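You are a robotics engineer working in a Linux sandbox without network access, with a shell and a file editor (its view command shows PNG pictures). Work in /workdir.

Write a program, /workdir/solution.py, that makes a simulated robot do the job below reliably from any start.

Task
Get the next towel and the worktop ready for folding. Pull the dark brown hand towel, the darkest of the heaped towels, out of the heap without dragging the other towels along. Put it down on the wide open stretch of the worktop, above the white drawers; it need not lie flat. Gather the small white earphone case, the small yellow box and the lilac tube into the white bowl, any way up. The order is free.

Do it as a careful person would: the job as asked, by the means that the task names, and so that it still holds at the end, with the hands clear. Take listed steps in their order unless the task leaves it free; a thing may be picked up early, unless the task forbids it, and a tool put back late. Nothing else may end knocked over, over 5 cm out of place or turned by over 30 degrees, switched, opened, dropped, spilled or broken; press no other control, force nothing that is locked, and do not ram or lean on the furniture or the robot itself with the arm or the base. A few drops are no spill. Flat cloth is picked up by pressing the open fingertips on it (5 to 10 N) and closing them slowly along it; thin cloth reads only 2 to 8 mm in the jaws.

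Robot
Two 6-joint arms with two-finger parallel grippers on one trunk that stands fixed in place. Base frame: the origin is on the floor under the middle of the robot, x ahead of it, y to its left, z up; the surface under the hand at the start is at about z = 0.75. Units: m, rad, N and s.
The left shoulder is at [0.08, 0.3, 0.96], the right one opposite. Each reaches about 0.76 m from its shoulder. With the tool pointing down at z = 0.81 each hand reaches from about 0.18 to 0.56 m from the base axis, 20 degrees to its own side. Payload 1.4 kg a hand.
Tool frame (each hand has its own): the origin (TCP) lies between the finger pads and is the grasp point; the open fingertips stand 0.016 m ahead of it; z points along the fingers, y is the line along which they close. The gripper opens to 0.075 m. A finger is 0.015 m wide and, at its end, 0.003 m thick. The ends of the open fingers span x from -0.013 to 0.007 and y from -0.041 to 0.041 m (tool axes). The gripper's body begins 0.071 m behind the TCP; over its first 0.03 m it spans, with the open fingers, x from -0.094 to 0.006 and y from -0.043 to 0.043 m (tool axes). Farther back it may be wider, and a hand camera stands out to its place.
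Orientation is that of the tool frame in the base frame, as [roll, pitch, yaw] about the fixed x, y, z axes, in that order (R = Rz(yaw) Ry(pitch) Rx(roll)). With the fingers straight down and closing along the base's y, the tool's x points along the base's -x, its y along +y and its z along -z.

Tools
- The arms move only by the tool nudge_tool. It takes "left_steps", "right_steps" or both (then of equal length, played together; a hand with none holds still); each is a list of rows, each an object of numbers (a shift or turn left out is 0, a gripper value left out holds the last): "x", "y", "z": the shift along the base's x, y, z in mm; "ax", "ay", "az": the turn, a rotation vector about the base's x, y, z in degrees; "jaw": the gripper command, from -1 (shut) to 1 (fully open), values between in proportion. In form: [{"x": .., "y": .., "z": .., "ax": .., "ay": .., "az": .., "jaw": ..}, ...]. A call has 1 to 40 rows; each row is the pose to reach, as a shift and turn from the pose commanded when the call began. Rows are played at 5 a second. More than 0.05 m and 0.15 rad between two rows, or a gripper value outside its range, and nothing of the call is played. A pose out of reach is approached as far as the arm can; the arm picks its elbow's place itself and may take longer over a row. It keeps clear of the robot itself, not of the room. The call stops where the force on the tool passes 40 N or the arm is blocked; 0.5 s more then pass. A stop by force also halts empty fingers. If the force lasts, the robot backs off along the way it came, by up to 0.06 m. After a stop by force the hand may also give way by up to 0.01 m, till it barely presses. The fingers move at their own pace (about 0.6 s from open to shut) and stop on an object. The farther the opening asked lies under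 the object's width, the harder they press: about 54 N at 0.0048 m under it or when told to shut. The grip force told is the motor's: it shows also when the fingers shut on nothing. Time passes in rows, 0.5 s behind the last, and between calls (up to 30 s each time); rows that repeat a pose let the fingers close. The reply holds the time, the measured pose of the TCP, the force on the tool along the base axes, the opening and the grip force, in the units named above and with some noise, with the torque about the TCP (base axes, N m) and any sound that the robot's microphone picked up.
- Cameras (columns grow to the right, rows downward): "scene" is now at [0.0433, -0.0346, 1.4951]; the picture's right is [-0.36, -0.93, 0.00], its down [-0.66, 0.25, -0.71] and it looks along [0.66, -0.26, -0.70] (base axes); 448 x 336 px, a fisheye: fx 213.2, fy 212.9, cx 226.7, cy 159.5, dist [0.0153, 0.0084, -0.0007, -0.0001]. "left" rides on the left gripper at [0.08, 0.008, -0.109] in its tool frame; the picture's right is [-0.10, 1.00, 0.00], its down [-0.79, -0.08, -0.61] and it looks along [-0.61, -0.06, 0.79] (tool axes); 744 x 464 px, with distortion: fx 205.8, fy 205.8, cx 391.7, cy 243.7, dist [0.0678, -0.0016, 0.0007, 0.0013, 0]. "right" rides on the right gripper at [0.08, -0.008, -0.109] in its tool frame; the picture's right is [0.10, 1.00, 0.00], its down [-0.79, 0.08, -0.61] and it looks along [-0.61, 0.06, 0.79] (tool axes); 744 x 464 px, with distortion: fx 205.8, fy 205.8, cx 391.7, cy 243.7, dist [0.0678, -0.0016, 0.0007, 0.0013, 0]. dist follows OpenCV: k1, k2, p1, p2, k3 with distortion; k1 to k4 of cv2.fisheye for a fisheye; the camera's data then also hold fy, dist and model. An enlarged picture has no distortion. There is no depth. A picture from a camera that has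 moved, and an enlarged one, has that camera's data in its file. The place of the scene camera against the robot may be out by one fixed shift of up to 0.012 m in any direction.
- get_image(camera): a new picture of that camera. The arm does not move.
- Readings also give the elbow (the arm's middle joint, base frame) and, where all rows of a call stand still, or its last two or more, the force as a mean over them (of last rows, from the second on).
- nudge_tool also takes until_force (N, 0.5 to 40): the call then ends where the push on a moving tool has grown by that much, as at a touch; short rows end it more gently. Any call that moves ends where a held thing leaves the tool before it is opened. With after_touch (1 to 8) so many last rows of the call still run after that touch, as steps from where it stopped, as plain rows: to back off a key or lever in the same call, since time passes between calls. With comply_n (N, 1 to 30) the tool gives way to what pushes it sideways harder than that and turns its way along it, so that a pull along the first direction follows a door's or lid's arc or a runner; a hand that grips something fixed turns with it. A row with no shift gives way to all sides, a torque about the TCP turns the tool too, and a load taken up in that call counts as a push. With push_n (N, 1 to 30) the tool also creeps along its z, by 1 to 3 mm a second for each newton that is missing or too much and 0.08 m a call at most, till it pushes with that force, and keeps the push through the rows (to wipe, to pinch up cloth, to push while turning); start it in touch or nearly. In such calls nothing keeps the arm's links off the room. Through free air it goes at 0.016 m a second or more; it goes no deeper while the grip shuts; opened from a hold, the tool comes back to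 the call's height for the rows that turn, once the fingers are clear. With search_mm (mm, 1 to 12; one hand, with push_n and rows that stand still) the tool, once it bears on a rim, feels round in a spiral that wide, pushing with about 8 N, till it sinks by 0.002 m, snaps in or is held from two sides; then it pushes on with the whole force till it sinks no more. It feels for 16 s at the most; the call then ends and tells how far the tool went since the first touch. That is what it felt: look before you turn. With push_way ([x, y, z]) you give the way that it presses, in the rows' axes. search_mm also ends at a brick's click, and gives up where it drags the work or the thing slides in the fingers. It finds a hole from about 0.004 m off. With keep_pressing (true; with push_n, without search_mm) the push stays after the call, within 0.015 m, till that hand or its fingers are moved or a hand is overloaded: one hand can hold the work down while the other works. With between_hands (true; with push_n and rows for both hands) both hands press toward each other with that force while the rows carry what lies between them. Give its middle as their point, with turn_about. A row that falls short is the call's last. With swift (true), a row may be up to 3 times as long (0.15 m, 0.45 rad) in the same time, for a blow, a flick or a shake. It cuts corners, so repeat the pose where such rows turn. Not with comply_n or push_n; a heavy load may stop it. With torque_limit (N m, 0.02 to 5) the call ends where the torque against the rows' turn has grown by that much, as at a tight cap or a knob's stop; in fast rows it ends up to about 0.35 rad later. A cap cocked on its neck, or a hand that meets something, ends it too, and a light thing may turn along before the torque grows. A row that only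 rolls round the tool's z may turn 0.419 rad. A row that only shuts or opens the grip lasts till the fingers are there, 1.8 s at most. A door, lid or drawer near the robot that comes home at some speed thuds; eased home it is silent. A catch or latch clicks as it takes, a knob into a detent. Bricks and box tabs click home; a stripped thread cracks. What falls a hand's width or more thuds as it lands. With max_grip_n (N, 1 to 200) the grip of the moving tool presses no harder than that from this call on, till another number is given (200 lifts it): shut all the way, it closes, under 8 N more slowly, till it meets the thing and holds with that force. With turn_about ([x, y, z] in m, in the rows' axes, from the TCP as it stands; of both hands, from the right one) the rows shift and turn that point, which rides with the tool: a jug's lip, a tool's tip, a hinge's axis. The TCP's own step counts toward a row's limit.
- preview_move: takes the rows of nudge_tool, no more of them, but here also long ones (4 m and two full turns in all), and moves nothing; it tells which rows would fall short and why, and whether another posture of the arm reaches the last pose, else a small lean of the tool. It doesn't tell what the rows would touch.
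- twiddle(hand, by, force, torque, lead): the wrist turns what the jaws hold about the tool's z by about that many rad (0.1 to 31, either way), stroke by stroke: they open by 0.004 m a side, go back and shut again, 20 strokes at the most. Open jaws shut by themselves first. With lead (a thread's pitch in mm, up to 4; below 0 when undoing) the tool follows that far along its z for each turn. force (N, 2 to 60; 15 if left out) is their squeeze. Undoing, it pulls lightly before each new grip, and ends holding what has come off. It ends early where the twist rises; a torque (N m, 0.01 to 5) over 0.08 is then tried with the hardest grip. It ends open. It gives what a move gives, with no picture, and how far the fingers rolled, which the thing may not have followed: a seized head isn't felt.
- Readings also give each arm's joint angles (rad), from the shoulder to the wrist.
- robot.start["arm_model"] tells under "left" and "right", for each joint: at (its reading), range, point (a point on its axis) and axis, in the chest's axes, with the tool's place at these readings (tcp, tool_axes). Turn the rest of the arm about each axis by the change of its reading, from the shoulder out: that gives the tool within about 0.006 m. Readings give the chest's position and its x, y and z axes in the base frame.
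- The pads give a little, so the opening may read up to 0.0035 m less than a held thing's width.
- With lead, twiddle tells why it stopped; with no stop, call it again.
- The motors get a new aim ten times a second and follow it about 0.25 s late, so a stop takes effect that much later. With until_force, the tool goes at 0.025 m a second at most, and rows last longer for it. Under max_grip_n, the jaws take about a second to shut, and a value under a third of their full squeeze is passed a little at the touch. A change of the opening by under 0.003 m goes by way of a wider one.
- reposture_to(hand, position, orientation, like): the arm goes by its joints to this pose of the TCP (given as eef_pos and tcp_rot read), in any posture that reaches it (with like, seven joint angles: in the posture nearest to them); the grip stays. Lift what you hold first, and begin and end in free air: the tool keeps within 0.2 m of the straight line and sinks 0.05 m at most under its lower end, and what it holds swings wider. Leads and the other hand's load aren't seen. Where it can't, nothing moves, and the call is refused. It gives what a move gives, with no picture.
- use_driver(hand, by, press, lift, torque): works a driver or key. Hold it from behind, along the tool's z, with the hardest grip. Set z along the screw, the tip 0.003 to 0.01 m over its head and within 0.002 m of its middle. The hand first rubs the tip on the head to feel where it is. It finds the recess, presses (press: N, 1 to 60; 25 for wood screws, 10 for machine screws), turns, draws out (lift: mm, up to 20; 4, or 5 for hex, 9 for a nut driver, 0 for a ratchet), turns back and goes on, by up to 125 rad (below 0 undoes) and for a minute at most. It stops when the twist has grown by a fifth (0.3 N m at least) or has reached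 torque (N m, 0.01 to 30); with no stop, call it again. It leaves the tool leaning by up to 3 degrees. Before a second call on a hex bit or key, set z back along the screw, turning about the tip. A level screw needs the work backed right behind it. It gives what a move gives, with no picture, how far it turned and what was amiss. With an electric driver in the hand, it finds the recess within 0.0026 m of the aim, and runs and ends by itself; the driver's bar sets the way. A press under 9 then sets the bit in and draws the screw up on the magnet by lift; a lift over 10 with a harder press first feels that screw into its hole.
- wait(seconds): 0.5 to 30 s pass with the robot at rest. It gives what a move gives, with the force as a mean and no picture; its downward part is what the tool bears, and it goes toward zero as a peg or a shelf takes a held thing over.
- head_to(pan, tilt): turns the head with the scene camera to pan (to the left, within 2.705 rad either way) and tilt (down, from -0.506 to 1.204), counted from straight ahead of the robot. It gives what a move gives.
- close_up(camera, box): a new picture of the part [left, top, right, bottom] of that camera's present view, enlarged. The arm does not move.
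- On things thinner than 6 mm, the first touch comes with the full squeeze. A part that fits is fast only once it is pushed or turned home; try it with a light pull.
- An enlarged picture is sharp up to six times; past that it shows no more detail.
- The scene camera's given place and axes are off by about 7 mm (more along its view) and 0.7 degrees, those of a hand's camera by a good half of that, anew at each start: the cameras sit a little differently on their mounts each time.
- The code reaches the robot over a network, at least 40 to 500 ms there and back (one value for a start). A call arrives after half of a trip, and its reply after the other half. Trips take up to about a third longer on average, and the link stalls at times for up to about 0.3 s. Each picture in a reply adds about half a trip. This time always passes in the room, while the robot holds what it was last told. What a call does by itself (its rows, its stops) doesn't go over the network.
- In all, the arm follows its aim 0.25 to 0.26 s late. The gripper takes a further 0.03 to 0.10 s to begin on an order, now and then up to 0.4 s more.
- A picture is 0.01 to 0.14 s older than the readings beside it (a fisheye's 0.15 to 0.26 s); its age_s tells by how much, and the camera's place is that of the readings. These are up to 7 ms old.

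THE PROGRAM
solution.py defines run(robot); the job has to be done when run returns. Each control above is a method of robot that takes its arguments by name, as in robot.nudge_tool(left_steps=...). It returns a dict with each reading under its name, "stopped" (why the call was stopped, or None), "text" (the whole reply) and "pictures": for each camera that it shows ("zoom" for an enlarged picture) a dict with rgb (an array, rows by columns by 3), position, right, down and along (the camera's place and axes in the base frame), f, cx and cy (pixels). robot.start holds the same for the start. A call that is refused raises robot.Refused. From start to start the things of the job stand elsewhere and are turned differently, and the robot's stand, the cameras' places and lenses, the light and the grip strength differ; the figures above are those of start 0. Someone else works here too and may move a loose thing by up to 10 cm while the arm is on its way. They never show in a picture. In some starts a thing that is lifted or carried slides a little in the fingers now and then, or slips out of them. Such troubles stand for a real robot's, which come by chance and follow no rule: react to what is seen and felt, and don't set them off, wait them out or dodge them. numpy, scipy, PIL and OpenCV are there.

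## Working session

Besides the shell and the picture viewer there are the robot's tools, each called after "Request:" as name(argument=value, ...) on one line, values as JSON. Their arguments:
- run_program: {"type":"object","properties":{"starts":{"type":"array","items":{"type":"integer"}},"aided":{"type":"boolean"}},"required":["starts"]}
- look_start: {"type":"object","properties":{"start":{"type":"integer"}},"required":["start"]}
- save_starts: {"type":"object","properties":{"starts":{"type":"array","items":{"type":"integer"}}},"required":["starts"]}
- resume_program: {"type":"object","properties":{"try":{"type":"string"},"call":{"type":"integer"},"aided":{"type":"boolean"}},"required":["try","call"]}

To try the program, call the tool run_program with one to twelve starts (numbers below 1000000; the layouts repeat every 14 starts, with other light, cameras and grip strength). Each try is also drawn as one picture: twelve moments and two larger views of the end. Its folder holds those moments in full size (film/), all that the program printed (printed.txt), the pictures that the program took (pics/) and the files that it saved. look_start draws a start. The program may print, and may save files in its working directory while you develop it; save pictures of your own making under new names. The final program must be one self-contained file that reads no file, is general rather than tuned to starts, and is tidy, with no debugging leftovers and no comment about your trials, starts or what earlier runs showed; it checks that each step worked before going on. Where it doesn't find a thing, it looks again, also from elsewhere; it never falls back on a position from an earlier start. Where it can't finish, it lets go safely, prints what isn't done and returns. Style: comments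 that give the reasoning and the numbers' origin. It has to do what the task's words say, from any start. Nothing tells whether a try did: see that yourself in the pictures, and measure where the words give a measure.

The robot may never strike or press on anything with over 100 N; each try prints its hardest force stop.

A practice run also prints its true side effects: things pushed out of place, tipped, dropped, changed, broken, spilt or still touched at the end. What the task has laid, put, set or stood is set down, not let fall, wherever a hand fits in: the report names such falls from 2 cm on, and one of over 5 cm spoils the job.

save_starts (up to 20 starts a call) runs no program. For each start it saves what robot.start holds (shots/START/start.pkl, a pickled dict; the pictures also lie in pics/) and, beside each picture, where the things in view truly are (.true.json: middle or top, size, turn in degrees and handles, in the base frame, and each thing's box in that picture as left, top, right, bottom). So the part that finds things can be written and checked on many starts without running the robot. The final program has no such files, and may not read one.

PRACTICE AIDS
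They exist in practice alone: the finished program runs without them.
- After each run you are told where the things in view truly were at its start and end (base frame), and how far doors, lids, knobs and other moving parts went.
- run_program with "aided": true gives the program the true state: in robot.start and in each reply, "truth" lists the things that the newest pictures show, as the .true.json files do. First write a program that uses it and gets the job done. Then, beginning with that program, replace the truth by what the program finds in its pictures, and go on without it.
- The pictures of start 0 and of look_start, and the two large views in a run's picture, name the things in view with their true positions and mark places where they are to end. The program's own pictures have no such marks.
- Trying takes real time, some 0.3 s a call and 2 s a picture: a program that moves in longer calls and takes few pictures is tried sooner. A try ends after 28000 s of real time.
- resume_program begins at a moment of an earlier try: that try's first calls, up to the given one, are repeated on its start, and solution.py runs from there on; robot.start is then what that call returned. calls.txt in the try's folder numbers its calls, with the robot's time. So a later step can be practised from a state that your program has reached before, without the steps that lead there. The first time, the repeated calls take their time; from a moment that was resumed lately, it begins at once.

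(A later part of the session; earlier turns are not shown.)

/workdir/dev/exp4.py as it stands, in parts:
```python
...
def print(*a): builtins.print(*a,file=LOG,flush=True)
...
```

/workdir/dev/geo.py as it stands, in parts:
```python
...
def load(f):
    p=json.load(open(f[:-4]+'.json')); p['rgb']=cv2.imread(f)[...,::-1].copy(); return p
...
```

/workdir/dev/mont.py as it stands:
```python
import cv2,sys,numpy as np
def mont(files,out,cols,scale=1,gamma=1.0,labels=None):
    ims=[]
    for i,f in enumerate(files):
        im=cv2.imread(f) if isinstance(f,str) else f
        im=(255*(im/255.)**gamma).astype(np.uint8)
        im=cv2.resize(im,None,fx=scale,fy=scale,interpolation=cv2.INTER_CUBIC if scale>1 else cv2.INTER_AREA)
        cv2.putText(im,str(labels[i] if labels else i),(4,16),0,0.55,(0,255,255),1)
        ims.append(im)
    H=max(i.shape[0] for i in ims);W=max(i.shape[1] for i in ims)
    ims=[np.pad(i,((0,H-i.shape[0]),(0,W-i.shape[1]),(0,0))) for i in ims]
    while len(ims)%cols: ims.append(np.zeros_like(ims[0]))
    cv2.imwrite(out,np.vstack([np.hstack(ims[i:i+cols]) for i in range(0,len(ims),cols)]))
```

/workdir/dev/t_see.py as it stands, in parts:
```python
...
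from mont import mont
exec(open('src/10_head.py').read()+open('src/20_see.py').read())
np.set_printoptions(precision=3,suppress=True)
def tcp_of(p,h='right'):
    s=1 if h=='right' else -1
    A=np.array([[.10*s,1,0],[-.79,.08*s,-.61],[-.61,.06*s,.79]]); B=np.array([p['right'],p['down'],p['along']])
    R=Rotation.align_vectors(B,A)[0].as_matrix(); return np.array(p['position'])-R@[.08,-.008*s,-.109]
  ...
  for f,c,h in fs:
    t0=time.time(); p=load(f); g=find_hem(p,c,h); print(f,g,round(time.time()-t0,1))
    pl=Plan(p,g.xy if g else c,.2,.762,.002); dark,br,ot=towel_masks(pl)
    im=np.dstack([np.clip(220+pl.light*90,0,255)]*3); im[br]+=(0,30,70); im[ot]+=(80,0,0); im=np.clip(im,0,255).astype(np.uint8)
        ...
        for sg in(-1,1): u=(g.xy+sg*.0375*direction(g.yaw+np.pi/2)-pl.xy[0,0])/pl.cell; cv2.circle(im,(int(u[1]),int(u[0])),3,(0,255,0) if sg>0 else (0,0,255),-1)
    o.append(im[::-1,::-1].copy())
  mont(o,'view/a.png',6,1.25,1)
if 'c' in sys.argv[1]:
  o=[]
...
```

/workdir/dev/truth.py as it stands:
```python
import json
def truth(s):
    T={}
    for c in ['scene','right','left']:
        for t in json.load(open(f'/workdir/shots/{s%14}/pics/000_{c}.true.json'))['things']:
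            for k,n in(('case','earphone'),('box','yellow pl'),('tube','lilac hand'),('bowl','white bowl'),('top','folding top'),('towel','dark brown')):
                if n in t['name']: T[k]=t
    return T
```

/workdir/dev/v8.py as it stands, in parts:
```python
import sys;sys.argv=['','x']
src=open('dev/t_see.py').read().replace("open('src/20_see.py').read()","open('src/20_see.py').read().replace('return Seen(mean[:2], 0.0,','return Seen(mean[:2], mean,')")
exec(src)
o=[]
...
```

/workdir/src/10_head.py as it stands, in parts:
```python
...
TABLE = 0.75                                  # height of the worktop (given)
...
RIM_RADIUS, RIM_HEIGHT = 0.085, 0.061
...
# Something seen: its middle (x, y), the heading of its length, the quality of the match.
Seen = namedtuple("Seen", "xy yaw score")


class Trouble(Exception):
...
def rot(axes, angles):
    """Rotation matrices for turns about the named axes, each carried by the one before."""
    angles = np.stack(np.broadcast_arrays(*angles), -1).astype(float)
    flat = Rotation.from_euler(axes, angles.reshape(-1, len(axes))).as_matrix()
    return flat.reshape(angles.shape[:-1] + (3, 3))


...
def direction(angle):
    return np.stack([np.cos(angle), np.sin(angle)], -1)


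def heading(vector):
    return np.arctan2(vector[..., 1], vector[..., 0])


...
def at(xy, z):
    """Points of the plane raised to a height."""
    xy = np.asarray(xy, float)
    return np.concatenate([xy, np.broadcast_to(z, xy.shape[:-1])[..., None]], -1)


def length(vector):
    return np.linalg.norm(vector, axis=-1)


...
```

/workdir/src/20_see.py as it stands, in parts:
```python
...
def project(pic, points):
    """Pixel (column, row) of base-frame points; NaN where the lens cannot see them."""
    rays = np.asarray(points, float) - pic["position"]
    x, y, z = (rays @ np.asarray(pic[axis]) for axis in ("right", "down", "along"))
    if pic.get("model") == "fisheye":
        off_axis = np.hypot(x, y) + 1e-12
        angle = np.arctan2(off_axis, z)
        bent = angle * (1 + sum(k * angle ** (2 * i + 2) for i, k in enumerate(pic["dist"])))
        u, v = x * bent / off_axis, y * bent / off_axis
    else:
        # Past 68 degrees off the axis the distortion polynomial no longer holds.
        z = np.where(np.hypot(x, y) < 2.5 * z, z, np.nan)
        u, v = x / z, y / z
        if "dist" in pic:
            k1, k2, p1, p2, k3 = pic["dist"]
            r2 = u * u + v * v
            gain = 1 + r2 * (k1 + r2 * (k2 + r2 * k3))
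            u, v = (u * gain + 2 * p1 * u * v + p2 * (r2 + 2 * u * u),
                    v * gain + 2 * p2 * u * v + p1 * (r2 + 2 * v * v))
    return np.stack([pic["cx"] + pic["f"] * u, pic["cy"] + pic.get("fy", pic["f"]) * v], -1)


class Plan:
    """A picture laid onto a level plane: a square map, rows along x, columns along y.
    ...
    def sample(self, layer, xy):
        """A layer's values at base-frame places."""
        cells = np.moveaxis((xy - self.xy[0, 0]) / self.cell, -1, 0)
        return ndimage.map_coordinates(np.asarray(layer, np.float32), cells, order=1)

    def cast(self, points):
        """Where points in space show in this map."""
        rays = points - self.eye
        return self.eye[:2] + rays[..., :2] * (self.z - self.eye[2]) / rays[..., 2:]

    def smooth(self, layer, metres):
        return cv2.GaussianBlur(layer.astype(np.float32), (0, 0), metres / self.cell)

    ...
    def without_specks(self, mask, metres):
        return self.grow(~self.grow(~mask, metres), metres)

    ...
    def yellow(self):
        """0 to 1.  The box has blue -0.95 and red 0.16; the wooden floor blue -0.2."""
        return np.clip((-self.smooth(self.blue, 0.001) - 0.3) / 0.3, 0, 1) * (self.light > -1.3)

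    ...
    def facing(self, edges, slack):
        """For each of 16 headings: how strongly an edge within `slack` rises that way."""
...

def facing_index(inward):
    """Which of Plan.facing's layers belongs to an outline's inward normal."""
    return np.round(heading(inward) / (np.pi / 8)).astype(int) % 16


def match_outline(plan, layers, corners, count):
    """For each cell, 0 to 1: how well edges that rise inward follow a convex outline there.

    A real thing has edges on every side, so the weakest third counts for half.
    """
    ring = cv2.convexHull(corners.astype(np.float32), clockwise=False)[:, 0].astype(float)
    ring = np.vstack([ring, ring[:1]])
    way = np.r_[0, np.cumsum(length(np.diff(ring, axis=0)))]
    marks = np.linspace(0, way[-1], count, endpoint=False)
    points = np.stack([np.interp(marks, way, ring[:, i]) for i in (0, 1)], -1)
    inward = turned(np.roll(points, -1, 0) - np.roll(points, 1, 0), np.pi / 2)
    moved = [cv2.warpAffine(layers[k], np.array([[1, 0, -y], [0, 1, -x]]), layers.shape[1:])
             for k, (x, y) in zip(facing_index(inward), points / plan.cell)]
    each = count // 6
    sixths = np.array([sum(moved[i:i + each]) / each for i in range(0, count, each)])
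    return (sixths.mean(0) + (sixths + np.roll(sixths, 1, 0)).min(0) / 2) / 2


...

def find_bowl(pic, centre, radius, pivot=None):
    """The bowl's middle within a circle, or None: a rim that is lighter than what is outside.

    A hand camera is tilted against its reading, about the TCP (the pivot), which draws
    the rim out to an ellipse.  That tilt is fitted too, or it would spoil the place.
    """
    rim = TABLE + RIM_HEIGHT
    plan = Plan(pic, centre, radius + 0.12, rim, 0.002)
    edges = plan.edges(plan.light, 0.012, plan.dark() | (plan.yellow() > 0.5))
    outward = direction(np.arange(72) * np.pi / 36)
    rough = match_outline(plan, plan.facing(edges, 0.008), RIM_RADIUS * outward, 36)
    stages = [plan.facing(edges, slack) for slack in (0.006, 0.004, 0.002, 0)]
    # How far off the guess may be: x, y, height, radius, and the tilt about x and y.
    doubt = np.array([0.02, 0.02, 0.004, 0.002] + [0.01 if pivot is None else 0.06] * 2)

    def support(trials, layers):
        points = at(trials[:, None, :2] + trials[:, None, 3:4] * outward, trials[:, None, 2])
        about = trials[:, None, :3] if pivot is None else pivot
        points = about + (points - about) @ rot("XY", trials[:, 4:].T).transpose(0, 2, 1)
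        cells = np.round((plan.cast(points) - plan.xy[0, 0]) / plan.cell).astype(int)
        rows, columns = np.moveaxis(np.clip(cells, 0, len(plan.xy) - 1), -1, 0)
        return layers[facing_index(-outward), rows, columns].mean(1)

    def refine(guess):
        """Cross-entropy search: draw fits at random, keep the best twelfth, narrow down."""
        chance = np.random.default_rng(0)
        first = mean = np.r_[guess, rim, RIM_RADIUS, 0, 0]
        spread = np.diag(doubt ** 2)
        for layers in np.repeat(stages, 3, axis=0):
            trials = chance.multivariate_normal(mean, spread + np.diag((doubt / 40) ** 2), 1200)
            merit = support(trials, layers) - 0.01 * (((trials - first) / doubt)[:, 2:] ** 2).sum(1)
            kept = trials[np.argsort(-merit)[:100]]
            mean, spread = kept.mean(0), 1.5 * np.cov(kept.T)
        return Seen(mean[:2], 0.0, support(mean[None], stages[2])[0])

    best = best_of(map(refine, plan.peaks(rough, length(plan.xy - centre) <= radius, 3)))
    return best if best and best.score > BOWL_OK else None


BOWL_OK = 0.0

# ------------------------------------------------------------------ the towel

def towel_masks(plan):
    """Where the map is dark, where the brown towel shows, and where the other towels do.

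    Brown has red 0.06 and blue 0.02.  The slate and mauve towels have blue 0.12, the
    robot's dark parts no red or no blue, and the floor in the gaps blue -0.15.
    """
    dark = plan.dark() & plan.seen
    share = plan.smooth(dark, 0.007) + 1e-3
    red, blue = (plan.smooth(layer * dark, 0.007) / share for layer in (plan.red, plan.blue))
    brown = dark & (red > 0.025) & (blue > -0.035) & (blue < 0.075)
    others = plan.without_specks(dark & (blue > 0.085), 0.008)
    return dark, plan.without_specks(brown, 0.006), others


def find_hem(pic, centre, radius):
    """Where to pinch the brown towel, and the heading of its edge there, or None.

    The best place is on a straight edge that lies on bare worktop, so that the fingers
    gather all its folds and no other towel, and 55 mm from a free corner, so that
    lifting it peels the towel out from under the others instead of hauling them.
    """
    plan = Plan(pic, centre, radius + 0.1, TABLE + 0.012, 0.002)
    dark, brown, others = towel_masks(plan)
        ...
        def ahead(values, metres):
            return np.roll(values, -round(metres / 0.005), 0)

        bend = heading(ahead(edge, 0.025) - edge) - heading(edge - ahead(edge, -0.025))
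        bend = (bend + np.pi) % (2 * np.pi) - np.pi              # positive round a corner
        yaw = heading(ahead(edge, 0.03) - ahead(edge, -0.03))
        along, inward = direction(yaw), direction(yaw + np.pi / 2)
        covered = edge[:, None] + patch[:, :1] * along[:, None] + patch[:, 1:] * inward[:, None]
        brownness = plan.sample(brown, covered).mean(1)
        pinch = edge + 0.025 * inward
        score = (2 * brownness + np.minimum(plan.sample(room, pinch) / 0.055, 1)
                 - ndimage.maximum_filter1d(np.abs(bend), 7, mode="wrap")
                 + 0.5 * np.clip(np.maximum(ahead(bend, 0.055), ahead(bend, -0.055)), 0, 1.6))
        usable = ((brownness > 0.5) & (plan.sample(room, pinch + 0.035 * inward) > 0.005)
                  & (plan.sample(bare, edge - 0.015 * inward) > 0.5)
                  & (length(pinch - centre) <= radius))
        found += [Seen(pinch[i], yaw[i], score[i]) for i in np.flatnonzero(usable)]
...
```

View /workdir/view/a.png

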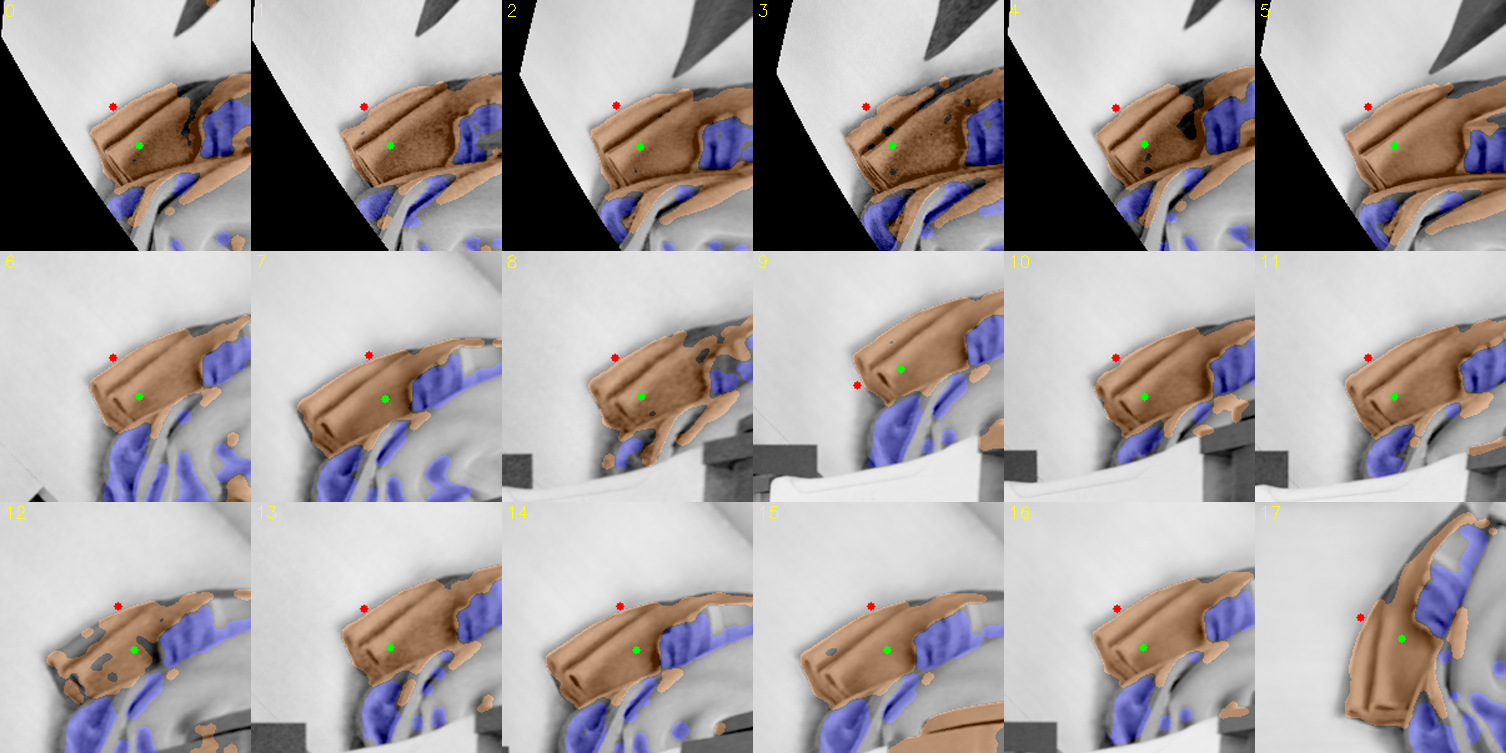

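View /workdir/view/b.png

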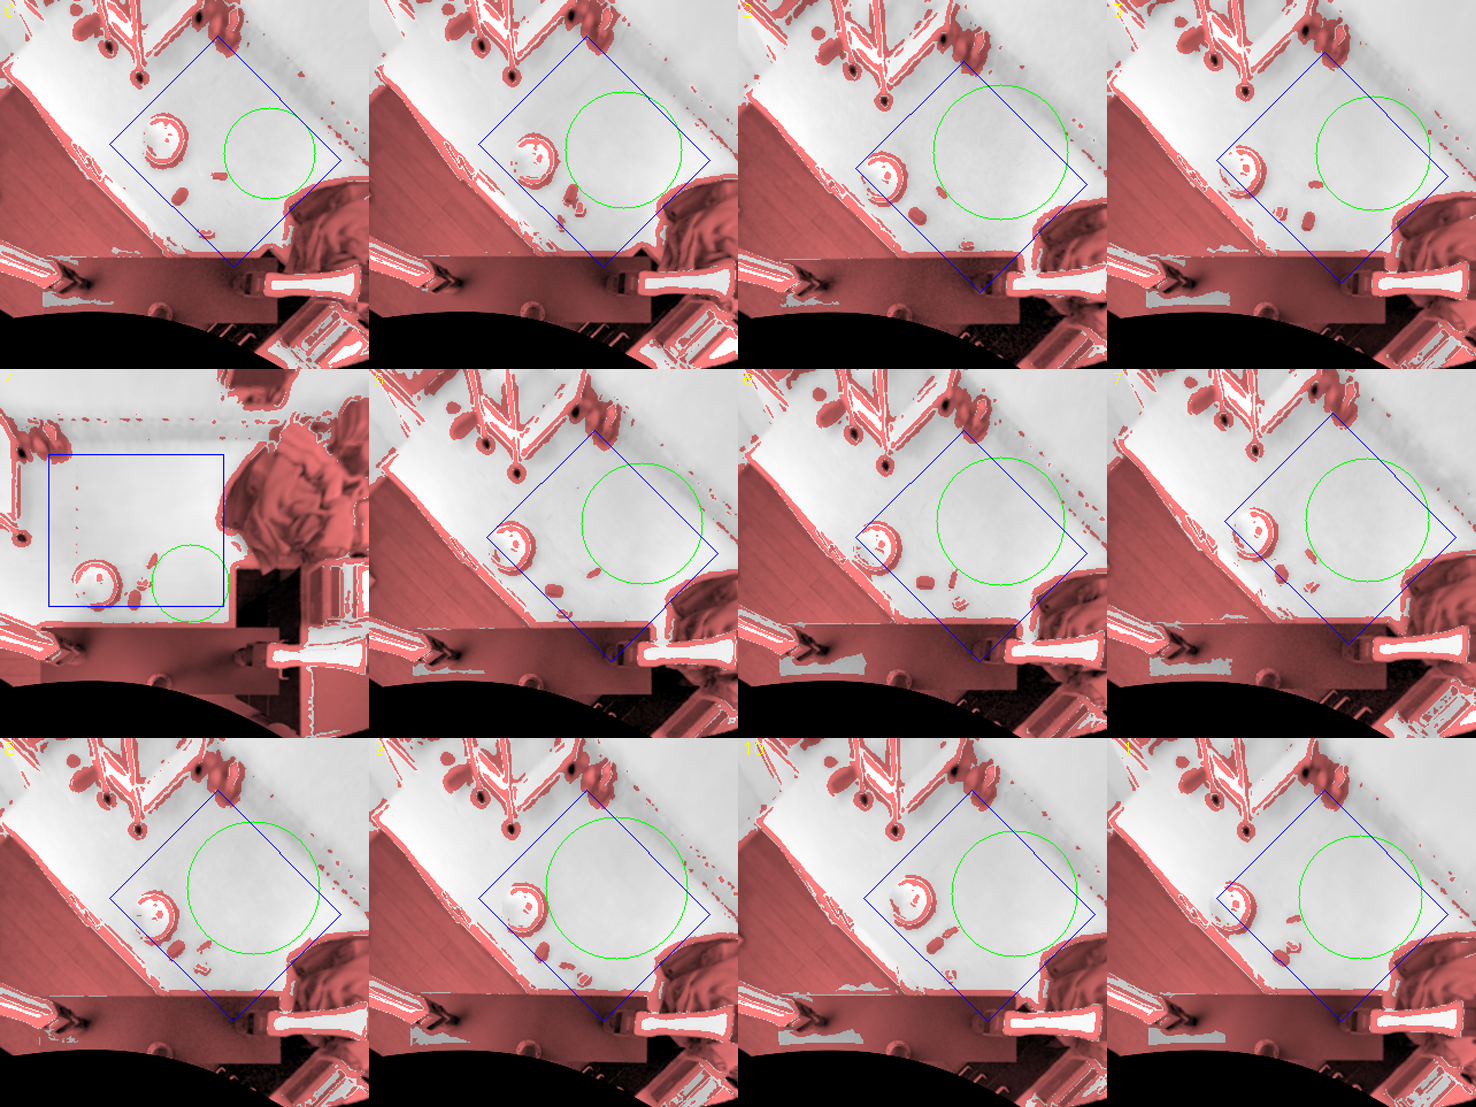

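View /workdir/view/c.png

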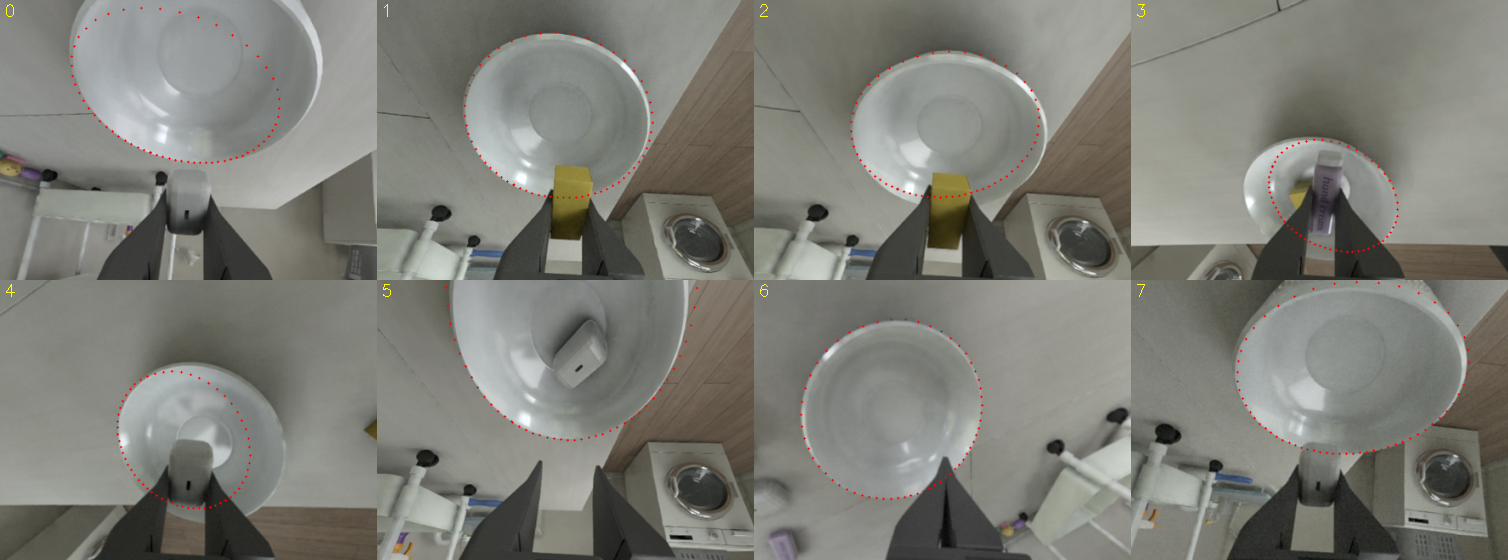

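```bash
cd /workdir && for s in 15 16 19 21 22 26; do echo == $s; grep -E "^(held|down|after|bowl|closed)" runs/006_start$s/log.txt | cut -c1-150; done
```

```text
== 15
closed 0.0305 15.9 [0.3822, -0.1957, 0.7707]
held [0.377, -0.2, 0.869] [ 0.3783 -0.1974  0.8763]
bowl [0.556 0.002 0.781] side 1.3 lean 22.345354010102106
down [0.5545 0.0006 0.8259] ([0.56, -0.004, 0.814], 19)
after ([0.552, -0.004, 0.77], 0) {'name': 'white bowl', 'centre': [0.556, 0.002, 0.781], 'size': [0.17, 0.166, 0.061], 'yaw': -138.0, 'tilt': 0, 'foot
closed 0.0272 15.9 [0.4465, -0.1609, 0.7708]
held [0.438, -0.165, 0.867] [ 0.4417 -0.1625  0.8756]
bowl [0.556 0.002 0.781] side -1.3 lean 20.626480624709636
down [0.5417 0.0225 0.8147] ([0.54, 0.02, 0.801], 18)
after ([0.543, 0.022, 0.797], 0) {'name': 'white bowl', 'centre': [0.556, 0.002, 0.781], 'size': [0.17, 0.166, 0.061], 'yaw': -138.0, 'tilt': 0, 'foot
== 16
closed 0.0272 18.5 [0.3554, -0.0744, 0.7713]
held [0.356, -0.083, 0.866] [ 0.3526 -0.078   0.8748]
bowl [0.485 0.066 0.781] side 0 lean 24.064227395494576
down [0.4665 0.081  0.8212] ([0.473, 0.072, 0.808], 21)
after ([0.479, 0.076, 0.77], 0) {'name': 'white bowl', 'centre': [0.485, 0.066, 0.781], 'size': [0.17, 0.166, 0.061], 'yaw': 85.0, 'tilt': 0, 'foot_to
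== 19
closed 0.0273 16.5 [0.3351, -0.0926, 0.7714]
held [0.341, -0.099, 0.865] [ 0.3316 -0.0961  0.8738]
bowl [0.494 0.084 0.781] side 0 lean 29.220847551671984
down [0.4778 0.1005 0.8285] ([0.495, 0.089, 0.814], 27)
after ([0.5, 0.088, 0.77], 0) {'name': 'white bowl', 'centre': [0.494, 0.084, 0.781], 'size': [0.17, 0.166, 0.061], 'yaw': -142.0, 'tilt': 0, 'foot_to
closed 0.0205 16.1 [0.4093, -0.2576, 0.7696]
held [0.404, -0.261, 0.86] [ 0.4045 -0.2591  0.8723]
bowl [0.494 0.084 0.781] side 1.3 lean 20.626480624709636
down [0.5111 0.071  0.8186] ([0.515, 0.056, 0.793], 15)
after ([0.509, 0.057, 0.788], 15) {'name': 'white bowl', 'centre': [0.496, 0.081, 0.781], 'size': [0.17, 0.166, 0.061], 'yaw': -143.0, 'tilt': 0, 'foo
== 21
closed 0.031 16.6 [0.3465, -0.1755, 0.7698]
held [0.341, -0.178, 0.871] [ 0.3435 -0.1771  0.8778]
bowl [0.53  0.065 0.781] side 1.3 lean 24.064227395494576
down [0.5304 0.0644 0.8268] ([0.538, 0.052, 0.815], 18)
after ([0.53, 0.054, 0.77], 0) {'name': 'white bowl', 'centre': [0.53, 0.065, 0.781], 'size': [0.17, 0.166, 0.061], 'yaw': -146.0, 'tilt': 0, 'foot_to
== 22
closed 0.0305 16.6 [0.2991, -0.1716, 0.7687]
held [0.301, -0.175, 0.871] [ 0.2972 -0.1737  0.877 ]
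bowl [0.481 0.03  0.781] side -1.3 lean 10.313240312354818
down [0.4748 0.0248 0.821 ] ([0.482, 0.015, 0.808], 7)
after ([0.491, 0.036, 0.77], 0) {'name': 'white bowl', 'centre': [0.481, 0.03, 0.781], 'size': [0.17, 0.166, 0.061], 'yaw': 47.0, 'tilt': 0, 'foot_top
== 26
closed 0.0304 19.9 [0.3931, -0.1035, 0.771]
held [0.39, -0.113, 0.866] [ 0.389  -0.1079  0.8744]
bowl [0.52  0.151 0.781] side 0 lean 42.97183463481174
down [0.5172 0.1452 0.8227] ([0.523, 0.138, 0.806], 40)
after ([0.531, 0.144, 0.77], 0) {'name': 'white bowl', 'centre': [0.52, 0.151, 0.781], 'size': [0.17, 0.166, 0.061], 'yaw': -58.0, 'tilt': 0, 'foot_to
```

```bash
cd /workdir && cat > dev/v9.py <<'EOF'
import sys;sys.argv=['','x']
src=open('dev/t_see.py').read().replace("open('src/20_see.py').read()","open('src/20_see.py').read().replace('        found += [Seen(pinch','        DBG.append(locals().copy())\\n        found += [Seen(pinch')")
exec(src)
DBG=[]
p=load('runs/006_start15/pics/006_zoom.png'); g=find_hem(p,np.array([.35,-.4]),.45)
for L in DBG:
    for i in np.flatnonzero((length(L['edge']-[.40,-.6])<.1))[::2]:
        print(L['edge'][i],'bend %.2f brown %.2f room %.3f score %.2f'%(L['bend'][i],L['brownness'][i],L['plan'].sample(L['room'],L['pinch'][i:i+1])[0],L['score'][i]),L['usable'][i])
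EOF
python3 dev/v9.py
```

```text
[ 0.464 -0.676] bend -0.04 brown 0.90 room 0.057 score 2.79 True
[ 0.462 -0.668] bend 0.06 brown 0.88 room 0.065 score 2.67 True
[ 0.458 -0.659] bend 0.13 brown 0.84 room 0.072 score 2.55 True
[ 0.454 -0.651] bend 0.17 brown 0.80 room 0.079 score 2.50 True
[ 0.449 -0.643] bend 0.04 brown 0.68 room 0.085 score 2.21 True
[ 0.445 -0.635] bend 0.06 brown 0.60 room 0.090 score 2.05 True
[ 0.439 -0.627] bend -0.05 brown 0.56 room 0.087 score 2.05 True
[ 0.434 -0.619] bend -0.00 brown 0.56 room 0.083 score 2.08 True
[ 0.429 -0.611] bend 0.02 brown 0.58 room 0.080 score 2.35 True
[ 0.423 -0.603] bend -0.00 brown 0.50 room 0.077 score 2.45 True
[ 0.418 -0.596] bend -0.08 brown 0.47 room 0.074 score 2.28 False
[ 0.412 -0.588] bend -0.13 brown 0.48 room 0.073 score 2.06 False
[ 0.408 -0.58 ] bend 0.00 brown 0.44 room 0.072 score 1.31 False
[ 0.404 -0.572] bend 0.44 brown 0.44 room 0.073 score 0.78 False
[ 0.398 -0.564] bend 0.94 brown 0.43 room 0.074 score 0.71 False
[ 0.39  -0.558] bend 1.21 brown 0.37 room 0.075 score 0.55 False
[ 0.381 -0.56 ] bend 0.85 brown 0.40 room 0.071 score 0.58 False
[ 0.373 -0.564] bend 0.28 brown 0.42 room 0.067 score 0.88 False
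[ 0.365 -0.568] bend 0.09 brown 0.49 room 0.062 score 1.51 False
[ 0.356 -0.572] bend -0.09 brown 0.59 room 0.053 score 2.11 True
[ 0.348 -0.576] bend -0.26 brown 0.67 room 0.041 score 2.30 True
[ 0.339 -0.579] bend -0.35 brown 0.57 room 0.032 score 1.85 True
[ 0.33  -0.582] bend -0.35 brown 0.44 room 0.021 score 1.17 False
[ 0.321 -0.58 ] bend -0.09 brown 0.33 room 0.012 score 0.62 False
[ 0.312 -0.582] bend -0.35 brown 0.23 room 0.003 score 0.13 False
[ 0.302 -0.582] bend -0.49 brown 0.06 room 0.000 score -0.26 False
```

```bash
cd /workdir && python3 - <<'EOF'
s=open('src/20_see.py').read()
a=s.index('def towel_masks('); b=s.index('def find_hem(')
s=s[:a]+'''def towel_masks(plan):
    """Where the map is dark, where the brown towel shows, and where the other towels do.

    Brown has red 0.06 and blue 0.02.  The slate and mauve towels have blue 0.12, the
    robot's dark parts no red or no blue, and the floor in the gaps blue -0.15.  The
    light's own tint varies by 0.04 over the room, so the worktop close by is the measure.
    """
    dark = plan.dark() & plan.seen
    bare = plan.seen & (plan.light > -0.3) & (np.hypot(plan.red, plan.blue) < 0.08)

    def mean_over(layer, mask, metres):
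        return plan.smooth(layer * mask, metres) / (plan.smooth(mask, metres) + 1e-3)

    red, blue = (mean_over(layer, dark, 0.007) - mean_over(layer, bare, 0.04)
                 for layer in (plan.red, plan.blue))
    brown = dark & (red > 0.02) & (blue > -0.045) & (blue < 0.07)
    others = plan.without_specks(dark & (blue > 0.08), 0.008)
    return dark, plan.without_specks(brown, 0.006), others


'''+s[b:]
s=s.replace('''    edges = plan.edges(plan.light, 0.012, plan.dark() | (plan.yellow() > 0.5))
''','''    # Only sharp edges count: the shading inside the bowl is as strong, but soft.
    light = np.maximum(plan.light, -0.6)
    edges = plan.edges(light - plan.smooth(light, 0.005), 0.008, plan.dark() | (plan.yellow() > 0.5))
''').replace('doubt = np.array([0.02, 0.02, 0.004, 0.002] + [0.01 if pivot is None else 0.06] * 2)','doubt = np.array([0.015, 0.015, 0.004, 0.002, 0.01, 0.01] if pivot is None else\n                     [0.015, 0.015, 0.008, 0.001, 0.06, 0.06])')
open('src/20_see.py','w').write(s)
s=open('dev/t_see.py').read()
s=s.replace("pl=Plan(p,g.xy if g else c,.2,.762,.002); dark,br,ot=towel_masks(pl)","pl=Plan(p,c,h+.1,.762,.002); dark,br,ot=towel_masks(pl)")
s=s.replace("    o.append(im[::-1,::-1].copy())\n  mont(o,'view/a.png'","    u=((g.xy-pl.xy[0,0])/pl.cell).astype(int); im=np.pad(im,((100,100),(100,100),(0,0)))[u[0]:u[0]+200,u[1]:u[1]+200]\n    o.append(im[::-1,::-1].copy())\n  mont(o,'view/a.png'")
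s=s.replace("print(f,g,round","print(f,g.xy,round(np.degrees(g.yaw)),round(g.score,2),round")
s=s.replace("if 'c' in sys.argv[1]:","""if 'w' in sys.argv[1]:
  for s in [14,15,16,17,18,19,20,21,22,23,24,26]:
    T=truth(s); d=f'runs/006_start{s}/pics/'; c=np.array(T['bowl']['centre'][:2])
    p=load(d+'009_zoom.png'); b=find_bowl(p,np.array([.4,0]),.42); out=f"{s} bowl {b.score:.2f} {np.round((b.xy-c)*1000)} false {find_bowl(p,c+[-.1,-.25],.1).score:.2f}"
    for f in sorted(glob.glob(d+'*right.png')):
        p=load(f); t=tcp_of(p)
        if length(t[:2]-c)<.04 and t[2]>.86:
            b=find_bowl(p,c,.12,t); out+=f" |{f[-13:-10]} {b.score:.2f} {np.round((b.xy-c)*1000)}"
    print(out)
if 'c' in sys.argv[1]:""")
open('dev/t_see.py','w').write(s)
EOF
python3 dev/t_see.py bw; python3 dev/v8.py
```

```text
runs/005_start0/pics/003_right.png [ 0.416 -0.603] 125 3.48 0.0
runs/005_start1/pics/003_right.png [ 0.419 -0.604] 124 3.46 0.0
runs/005_start3/pics/003_right.png [ 0.357 -0.61 ] 120 3.5 0.0
runs/005_start8/pics/003_right.png [ 0.351 -0.606] 125 3.35 0.0
runs/005_start9/pics/003_right.png [ 0.34  -0.599] 127 3.5 0.0
runs/005_start12/pics/003_right.png [ 0.349 -0.614] 124 3.59 0.0
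runs/006_start14/pics/006_zoom.png [ 0.406 -0.601] 125 3.45 0.1
runs/006_start15/pics/006_zoom.png [ 0.4   -0.613] 123 3.36 0.1
runs/006_start16/pics/006_zoom.png [ 0.311 -0.641] 124 3.42 0.1
runs/006_start17/pics/006_zoom.png [ 0.344 -0.603] 125 3.55 0.1
runs/006_start19/pics/006_zoom.png [ 0.297 -0.638] 126 3.54 0.1
runs/006_start20/pics/006_zoom.png [ 0.313 -0.647] 123 3.47 0.1
runs/006_start21/pics/006_zoom.png [ 0.377 -0.642] 124 3.25 0.1
runs/006_start22/pics/006_zoom.png [ 0.336 -0.599] 123 3.46 0.1
runs/006_start23/pics/006_zoom.png [ 0.333 -0.606] 124 3.48 0.1
runs/006_start24/pics/006_zoom.png [ 0.334 -0.671] 123 3.49 0.1
runs/006_start26/pics/006_zoom.png [ 0.341 -0.602] 124 3.48 0.1
runs/006_start18/pics/009_zoom.png [ 0.666 -0.283] 170 3.37 0.1
14 bowl 0.89 [-3.  1.] false 0.27 |029 0.68 [ 1. -1.] |037 0.62 [1. 0.]
15 bowl 0.91 [  1. -13.] false 0.37 |028 0.73 [ 2. 10.] |037 0.79 [2. 6.] |052 0.73 [2. 5.] |060 0.81 [3. 4.]
16 bowl 0.93 [-3.  4.] false 0.35 |033 0.79 [ 1. 21.] |041 0.74 [ 7. 28.]
17 bowl 0.87 [5. 7.] false 0.29 |034 0.76 [-7.  5.] |043 0.80 [-10.   3.] |059 0.60 [3. 6.] |067 0.67 [4. 0.]
18 bowl 0.85 [-3.  7.] false 0.29 |028 0.83 [4. 3.] |036 0.72 [3. 4.] |051 0.85 [-18.  12.] |059 0.83 [-20.  11.] |074 0.68 [-7. -3.] |082 0.65 [-7. -3.]
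19 bowl 0.90 [-10.   0.] false 0.31 |034 0.75 [-9. 25.] |042 0.56 [ 1. 39.] |058 0.49 [ 3. 53.] |066 0.72 [-2. 18.]
20 bowl 0.94 [12.  3.] false 0.30 |029 0.68 [-2. -3.] |037 0.29 [134. -42.]
21 bowl 0.88 [10. -1.] false 0.31 |029 0.47 [-4. 33.] |037 0.44 [ 2. 38.]
22 bowl 0.94 [1. 5.] false 0.34 |028 0.81 [-3. 11.] |036 0.88 [ 3. 14.]
23 bowl 0.90 [ 5. -5.] false 0.28 |029 0.82 [6. 3.] |038 0.72 [7. 3.]
24 bowl 0.91 [-1. -0.] false 0.27 |029 0.75 [ 1. 14.] |037 0.80 [-2.  8.] |053 0.75 [2. 3.] |061 0.87 [1. 2.]
26 bowl 0.86 [1. 3.] false 0.26 |029 0.70 [-2. 13.] |038 0.80 [ 1. 16.]
14 29 0.68 [ 1.403 -0.791] [0.816 0.085] [1.224 1.018] [ 0.639 -0.009  0.887]
16 33 0.79 [ 1.374 21.113] [0.82  0.085] [ 1.633 -1.517] [0.472 0.086 0.887]
19 34 0.75 [-8.606 25.059] [0.829 0.085] [ 5.456 -4.464] [0.477 0.097 0.881]
19 58 0.49 [ 3.209 53.299] [0.809 0.085] [-2.3    4.534] [0.515 0.065 0.889]
21 29 0.47 [-3.72  32.512] [0.806 0.085] [2.67  1.884] [0.531 0.066 0.885]
20 37 0.29 [134.381 -41.984] [0.813 0.085] [ 0.462 -1.463] [0.473 0.094 0.884]
18 51 0.85 [-18.228  12.452] [0.82  0.085] [ 0.99  -1.521] [0.319 0.263 0.891]
26 29 0.7 [-2.121 12.998] [0.82  0.085] [ 2.62  -1.207] [0.521 0.148 0.887]
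```

View /workdir/view/a.png

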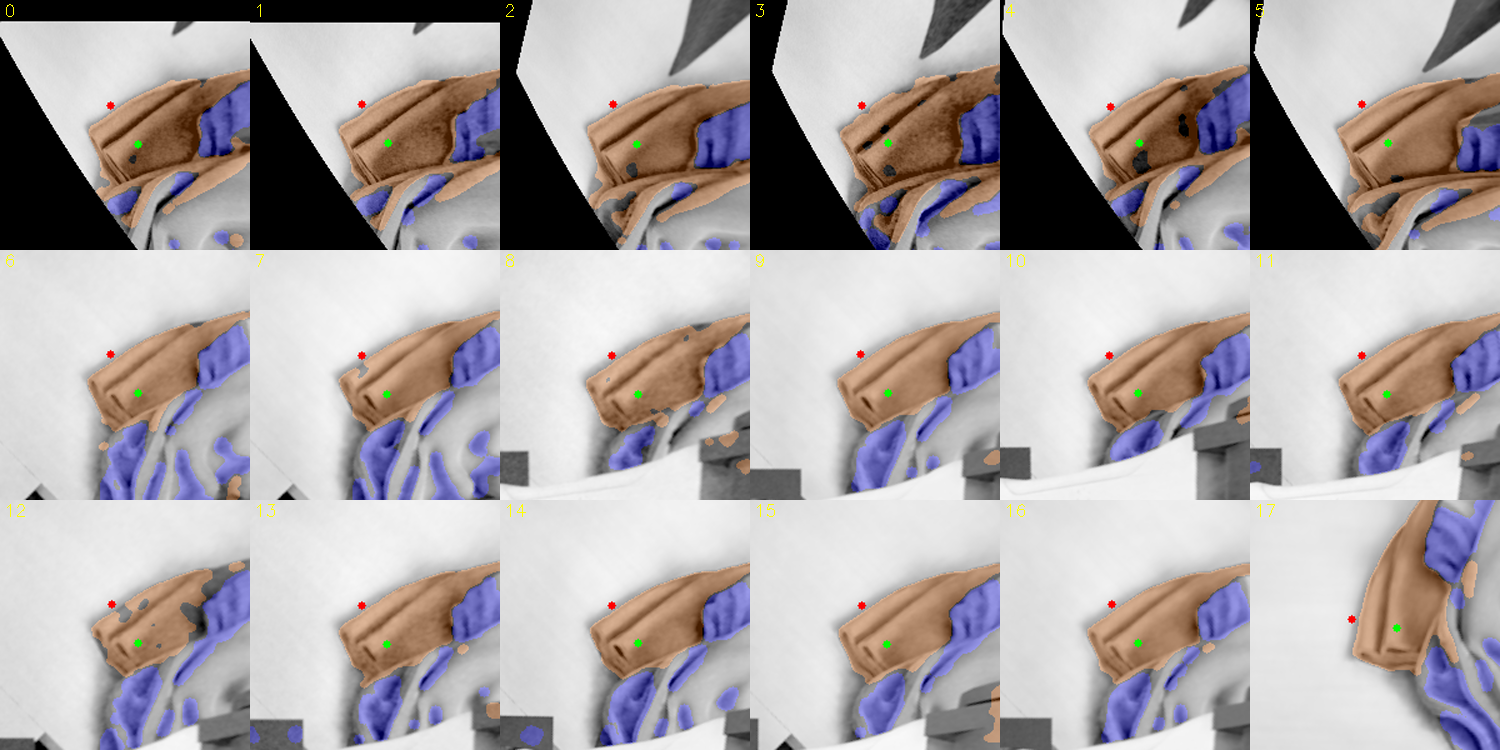

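View /workdir/view/c.png

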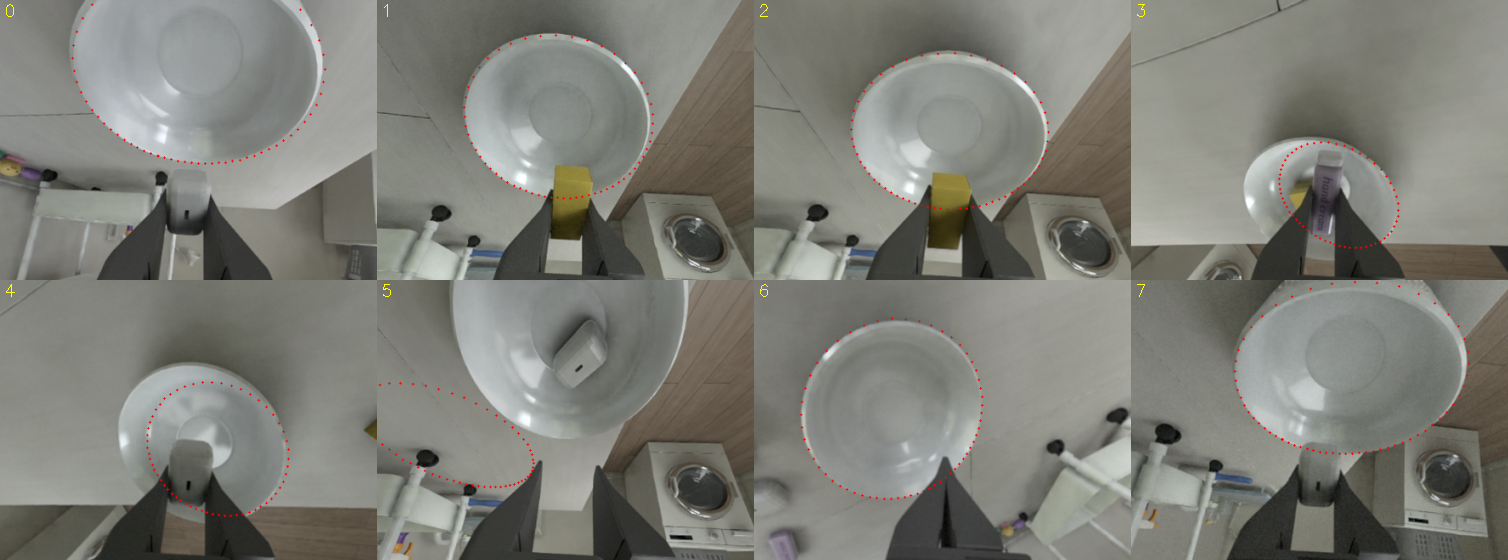

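```bash
cd /workdir && python3 - <<'EOF'
s=open('src/20_see.py').read()
a=s.index('def find_bowl('); b=s.index('# ------------------------------------------------------------------ the towel')
s=s[:a]+'''def find_bowl(pic, centre, radius, pivot=None):
    """The bowl within a circle, or None: a sharp rim that is lighter than what is outside.

    A hand camera is tilted against its reading, about the TCP (the pivot), and sags
    unread on a stretched arm.  Both change the rim's outline and are fitted with it, so
    that the result tells where the bowl is for this hand.
    """
    plan = Plan(pic, centre, radius + 0.12, TABLE + RIM_HEIGHT, 0.002)
    # Only sharp edges count: the shading inside the bowl is as strong, but soft.
    light = np.maximum(plan.light, -0.6)
    edges = plan.edges(light - plan.smooth(light, 0.005), 0.008, plan.dark() | (plan.yellow() > 0.5))
    circle = RIM_RADIUS * direction(np.arange(36) * np.pi / 18)

    def fit(layers, near, reach, shape):
        """shape holds the rim's height and the tilt about x and y."""
        ring = at(near + circle, shape[0])
        if pivot is not None:
            ring = pivot + (ring - pivot) @ rot("XY", shape[1:]).T
        score = match_outline(plan, layers, plan.cast(ring) - near, 48, strict=False)
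        score[length(plan.xy - near) > reach] = -1
        best = np.unravel_index(score.argmax(), score.shape)
        return score[best], plan.xy[best], shape

    # Five steps each way span 36 mm of height and 12 degrees of tilt; then they halve.
    xy, shape = centre, np.array([plan.z + 0.008, 0, 0])
    step = np.array([0.015, 0, 0] if pivot is None else [0.009, 0.052, 0.052])
    for slack, spread in ((0.004, 2), (0.002, 1), (0, 1)):
        layers = plan.facing(edges, slack)
        trials = np.unique(step * list(product(range(-spread, spread + 1), repeat=3)), axis=0)
        score, xy, shape = max((fit(layers, xy, radius, shape + trial) for trial in trials),
                               key=lambda found: found[0])
        radius, step = 0.016, step / 2
    if pivot is None:
        # From afar, the rim's size tells its height worse than the head's pose does.
        xy, shape[0] = plan.cast(at(xy, shape[0])), plan.z
    # The rim scores 0.55 to 0.9, the worktop's marks under 0.35.
    return Bowl(xy, shape[0] - RIM_HEIGHT, score) if score > BOWL_OK else None


BOWL_OK = 0.0

'''+s[b:]
s=s.replace('def match_outline(plan, layers, corners, count):','def match_outline(plan, layers, corners, count, strict=True):').replace('''    A real thing has edges on every side, so the weakest third counts for half.
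''','''    A thing in full view has edges on every side: if strict, the weakest third counts for half.
''').replace('''    return (sixths.mean(0) + (sixths + np.roll(sixths, 1, 0)).min(0) / 2) / 2
''','''    weakest = (sixths + np.roll(sixths, 1, 0)).min(0) / 2
    return (sixths.mean(0) + weakest) / 2 if strict else sixths.mean(0)
''')
a=s.index('def facing_index('); b=s.index('def match_outline(')
s=s[:a]+s[b:]
s=s.replace('''    moved = [cv2.warpAffine(layers[k], np.array([[1, 0, -y], [0, 1, -x]]), layers.shape[1:])
             for k, (x, y) in zip(facing_index(inward), points / plan.cell)]''','''    faces = np.round(heading(inward) / (np.pi / 8)).astype(int) % 16
    moved = [cv2.warpAffine(layers[face], np.array([[1, 0, -y], [0, 1, -x]]), layers.shape[1:])
             for face, (x, y) in zip(faces, points / plan.cell)]''')
open('src/20_see.py','w').write(s)
s=open('src/10_head.py').read()
s=s.replace('''Seen = namedtuple("Seen", "xy yaw score")
''','''Seen = namedtuple("Seen", "xy yaw score")
Bowl = namedtuple("Bowl", "xy foot score")     # foot: the height at which it seems to stand
''')
open('src/10_head.py','w').write(s)
s=open('dev/t_see.py').read()
s=s.replace('''b=find_bowl(p,c,.12,t); out+=f" |{f[-13:-10]} {b.score:.2f} {np.round((b.xy-c)*1000)}"
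    print(out)
''','''t0=time.time(); b=find_bowl(p,c+[.01,-.01],.12,t); out+=f" |{f[-13:-10]} {b.score:.2f} {np.round((b.xy-c)*1000)} z{(b.foot-.75)*1000:.0f}"; t0=time.time()-t0
    print(out,round(t0,1))
''')
open('dev/t_see.py','w').write(s)
EOF
python3 dev/t_see.py w
```

```text
14 bowl 0.79 [-2.  1.] false 0.17 |029 0.51 [14. -2.] z6 |037 0.47 [20.  2.] z6 2.9
15 bowl 0.81 [  3. -14.] false 0.17 |028 0.67 [2. 6.] z1 |037 0.69 [2. 4.] z1 |052 0.68 [4. 2.] z6 |060 0.70 [2. 0.] z3 2.9
16 bowl 0.81 [-2.  4.] false 0.20 |033 0.60 [ 4. 18.] z12 |041 0.64 [ 8. 24.] z22 3.0
17 bowl 0.76 [6. 7.] false 0.18 |034 0.59 [-8. 12.] z1 |043 0.63 [-14.   4.] z-1 |059 0.51 [8. 0.] z8 |067 0.62 [8. 4.] z12 2.8
18 bowl 0.77 [-3.  7.] false 0.15 |028 0.77 [2. 2.] z10 |036 0.63 [0. 4.] z12 |051 0.70 [-20.   8.] z8 |059 0.64 [-20.   8.] z10 |074 0.56 [-6. -4.] z6 |082 0.52 [-6. -2.] z6 2.8
19 bowl 0.79 [-9.  0.] false 0.17 |034 0.66 [-10.  26.] z19 |042 0.68 [-10.  26.] z19 |058 0.42 [ 8. 52.] z1 |066 0.64 [-2. 16.] z17 2.9
20 bowl 0.81 [12.  2.] false 0.16 |029 0.57 [-4. -4.] z-1 |037 0.40 [-10. -18.] z-17 2.9
21 bowl 0.78 [12. -1.] false 0.20 |029 0.60 [ 4. 18.] z28 |037 0.30 [ 2. 38.] z6 2.9
22 bowl 0.88 [2. 6.] false 0.21 |028 0.72 [-4. 14.] z8 |036 0.74 [ 4. 10.] z12 2.9
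23 bowl 0.80 [ 6. -5.] false 0.17 |029 0.70 [6. 6.] z-1 |038 0.54 [0. 8.] z-6 2.8
24 bowl 0.81 [-0. -1.] false 0.18 |029 0.65 [ 6. 14.] z-1 |037 0.67 [10.  4.] z-6 |053 0.66 [0. 2.] z-6 |061 0.78 [2. 4.] z-6 2.9
26 bowl 0.75 [2. 4.] false 0.17 |029 0.62 [-2. 12.] z10 |038 0.66 [ 0. 16.] z12 2.9
```

```bash
cd /workdir && cat > dev/v8.py <<'EOF'
import sys;sys.argv=['','x']
src=open('dev/t_see.py').read().replace("open('src/20_see.py').read()","open('src/20_see.py').read().replace('return Bowl(xy, shape[0] - RIM_HEIGHT,','return Bowl(xy, (shape,plan,edges),').replace('[0.009, 0.052, 0.052]','[0.013, 0.06, 0.06]').replace('plan.z + 0.008','plan.z + 0.013')")
exec(src)
o=[]
for s,n in [(14,29),(16,41),(19,34),(19,58),(21,29),(21,37)]:
    T=truth(s); c=np.array(T['bowl']['centre'][:2]); p=load(f'runs/006_start{s}/pics/{n:03d}_right.png'); t=tcp_of(p)
    b=find_bowl(p,c,.12,t); m,pl,e=b.foot; print(s,n,round(b.score,2),(b.xy-c)*1000,m[0],np.degrees(m[1:]),t,p['position'])
    P=at(b.xy+RIM_RADIUS*direction(np.linspace(0,6.28,40)),m[0]); P=t+(P-t)@rot('XY',m[1:]).T
    im=np.dstack([np.clip(150+pl.light*200,0,255)]*3).astype(np.uint8)
    im2=cv2.cvtColor(np.dstack([(np.arctan2(e[0],e[1])%(2*np.pi))*90/np.pi,np.full(e[0].shape,255),np.hypot(*e)*255]).astype(np.uint8),cv2.COLOR_HSV2BGR)
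    for u in (pl.cast(P)-pl.xy[0,0])/pl.cell: im[int(u[0]+.5),int(u[1]+.5)]=(0,0,255)
    o+=[im[40:-40,40:-40],im2[40:-40,40:-40]]
mont(o,'view/c.png',4,2.3,1)
EOF
python3 dev/v8.py
```

```text
14 29 0.51 [10. -4.] 0.8174999999999999 [2.578 3.438] [ 0.639 -0.009  0.887] [0.5233, -0.0761, 0.9103]
16 41 0.66 [ 8. 24.] 0.8305 [ 3.438 -2.578] [0.47  0.085 0.889] [0.3872, 0.0021, 0.9579]
19 34 0.55 [-6. 22.] 0.8305 [ 6.875 -2.578] [0.477 0.097 0.881] [0.3901, 0.0099, 0.9369]
19 58 0.41 [10. 52.] 0.8174999999999999 [-4.297  8.594] [0.515 0.065 0.889] [0.5276, -0.0297, 0.9851]
21 29 0.59 [ 6. 18.] 0.8402499999999999 [ 6.016 -1.719] [0.531 0.066 0.885] [0.5346, -0.0331, 0.978]
21 37 0.65 [10. 22.] 0.85 [ 7.735 -4.297] [0.535 0.068 0.9  ] [0.5371, -0.032, 0.9913]
```

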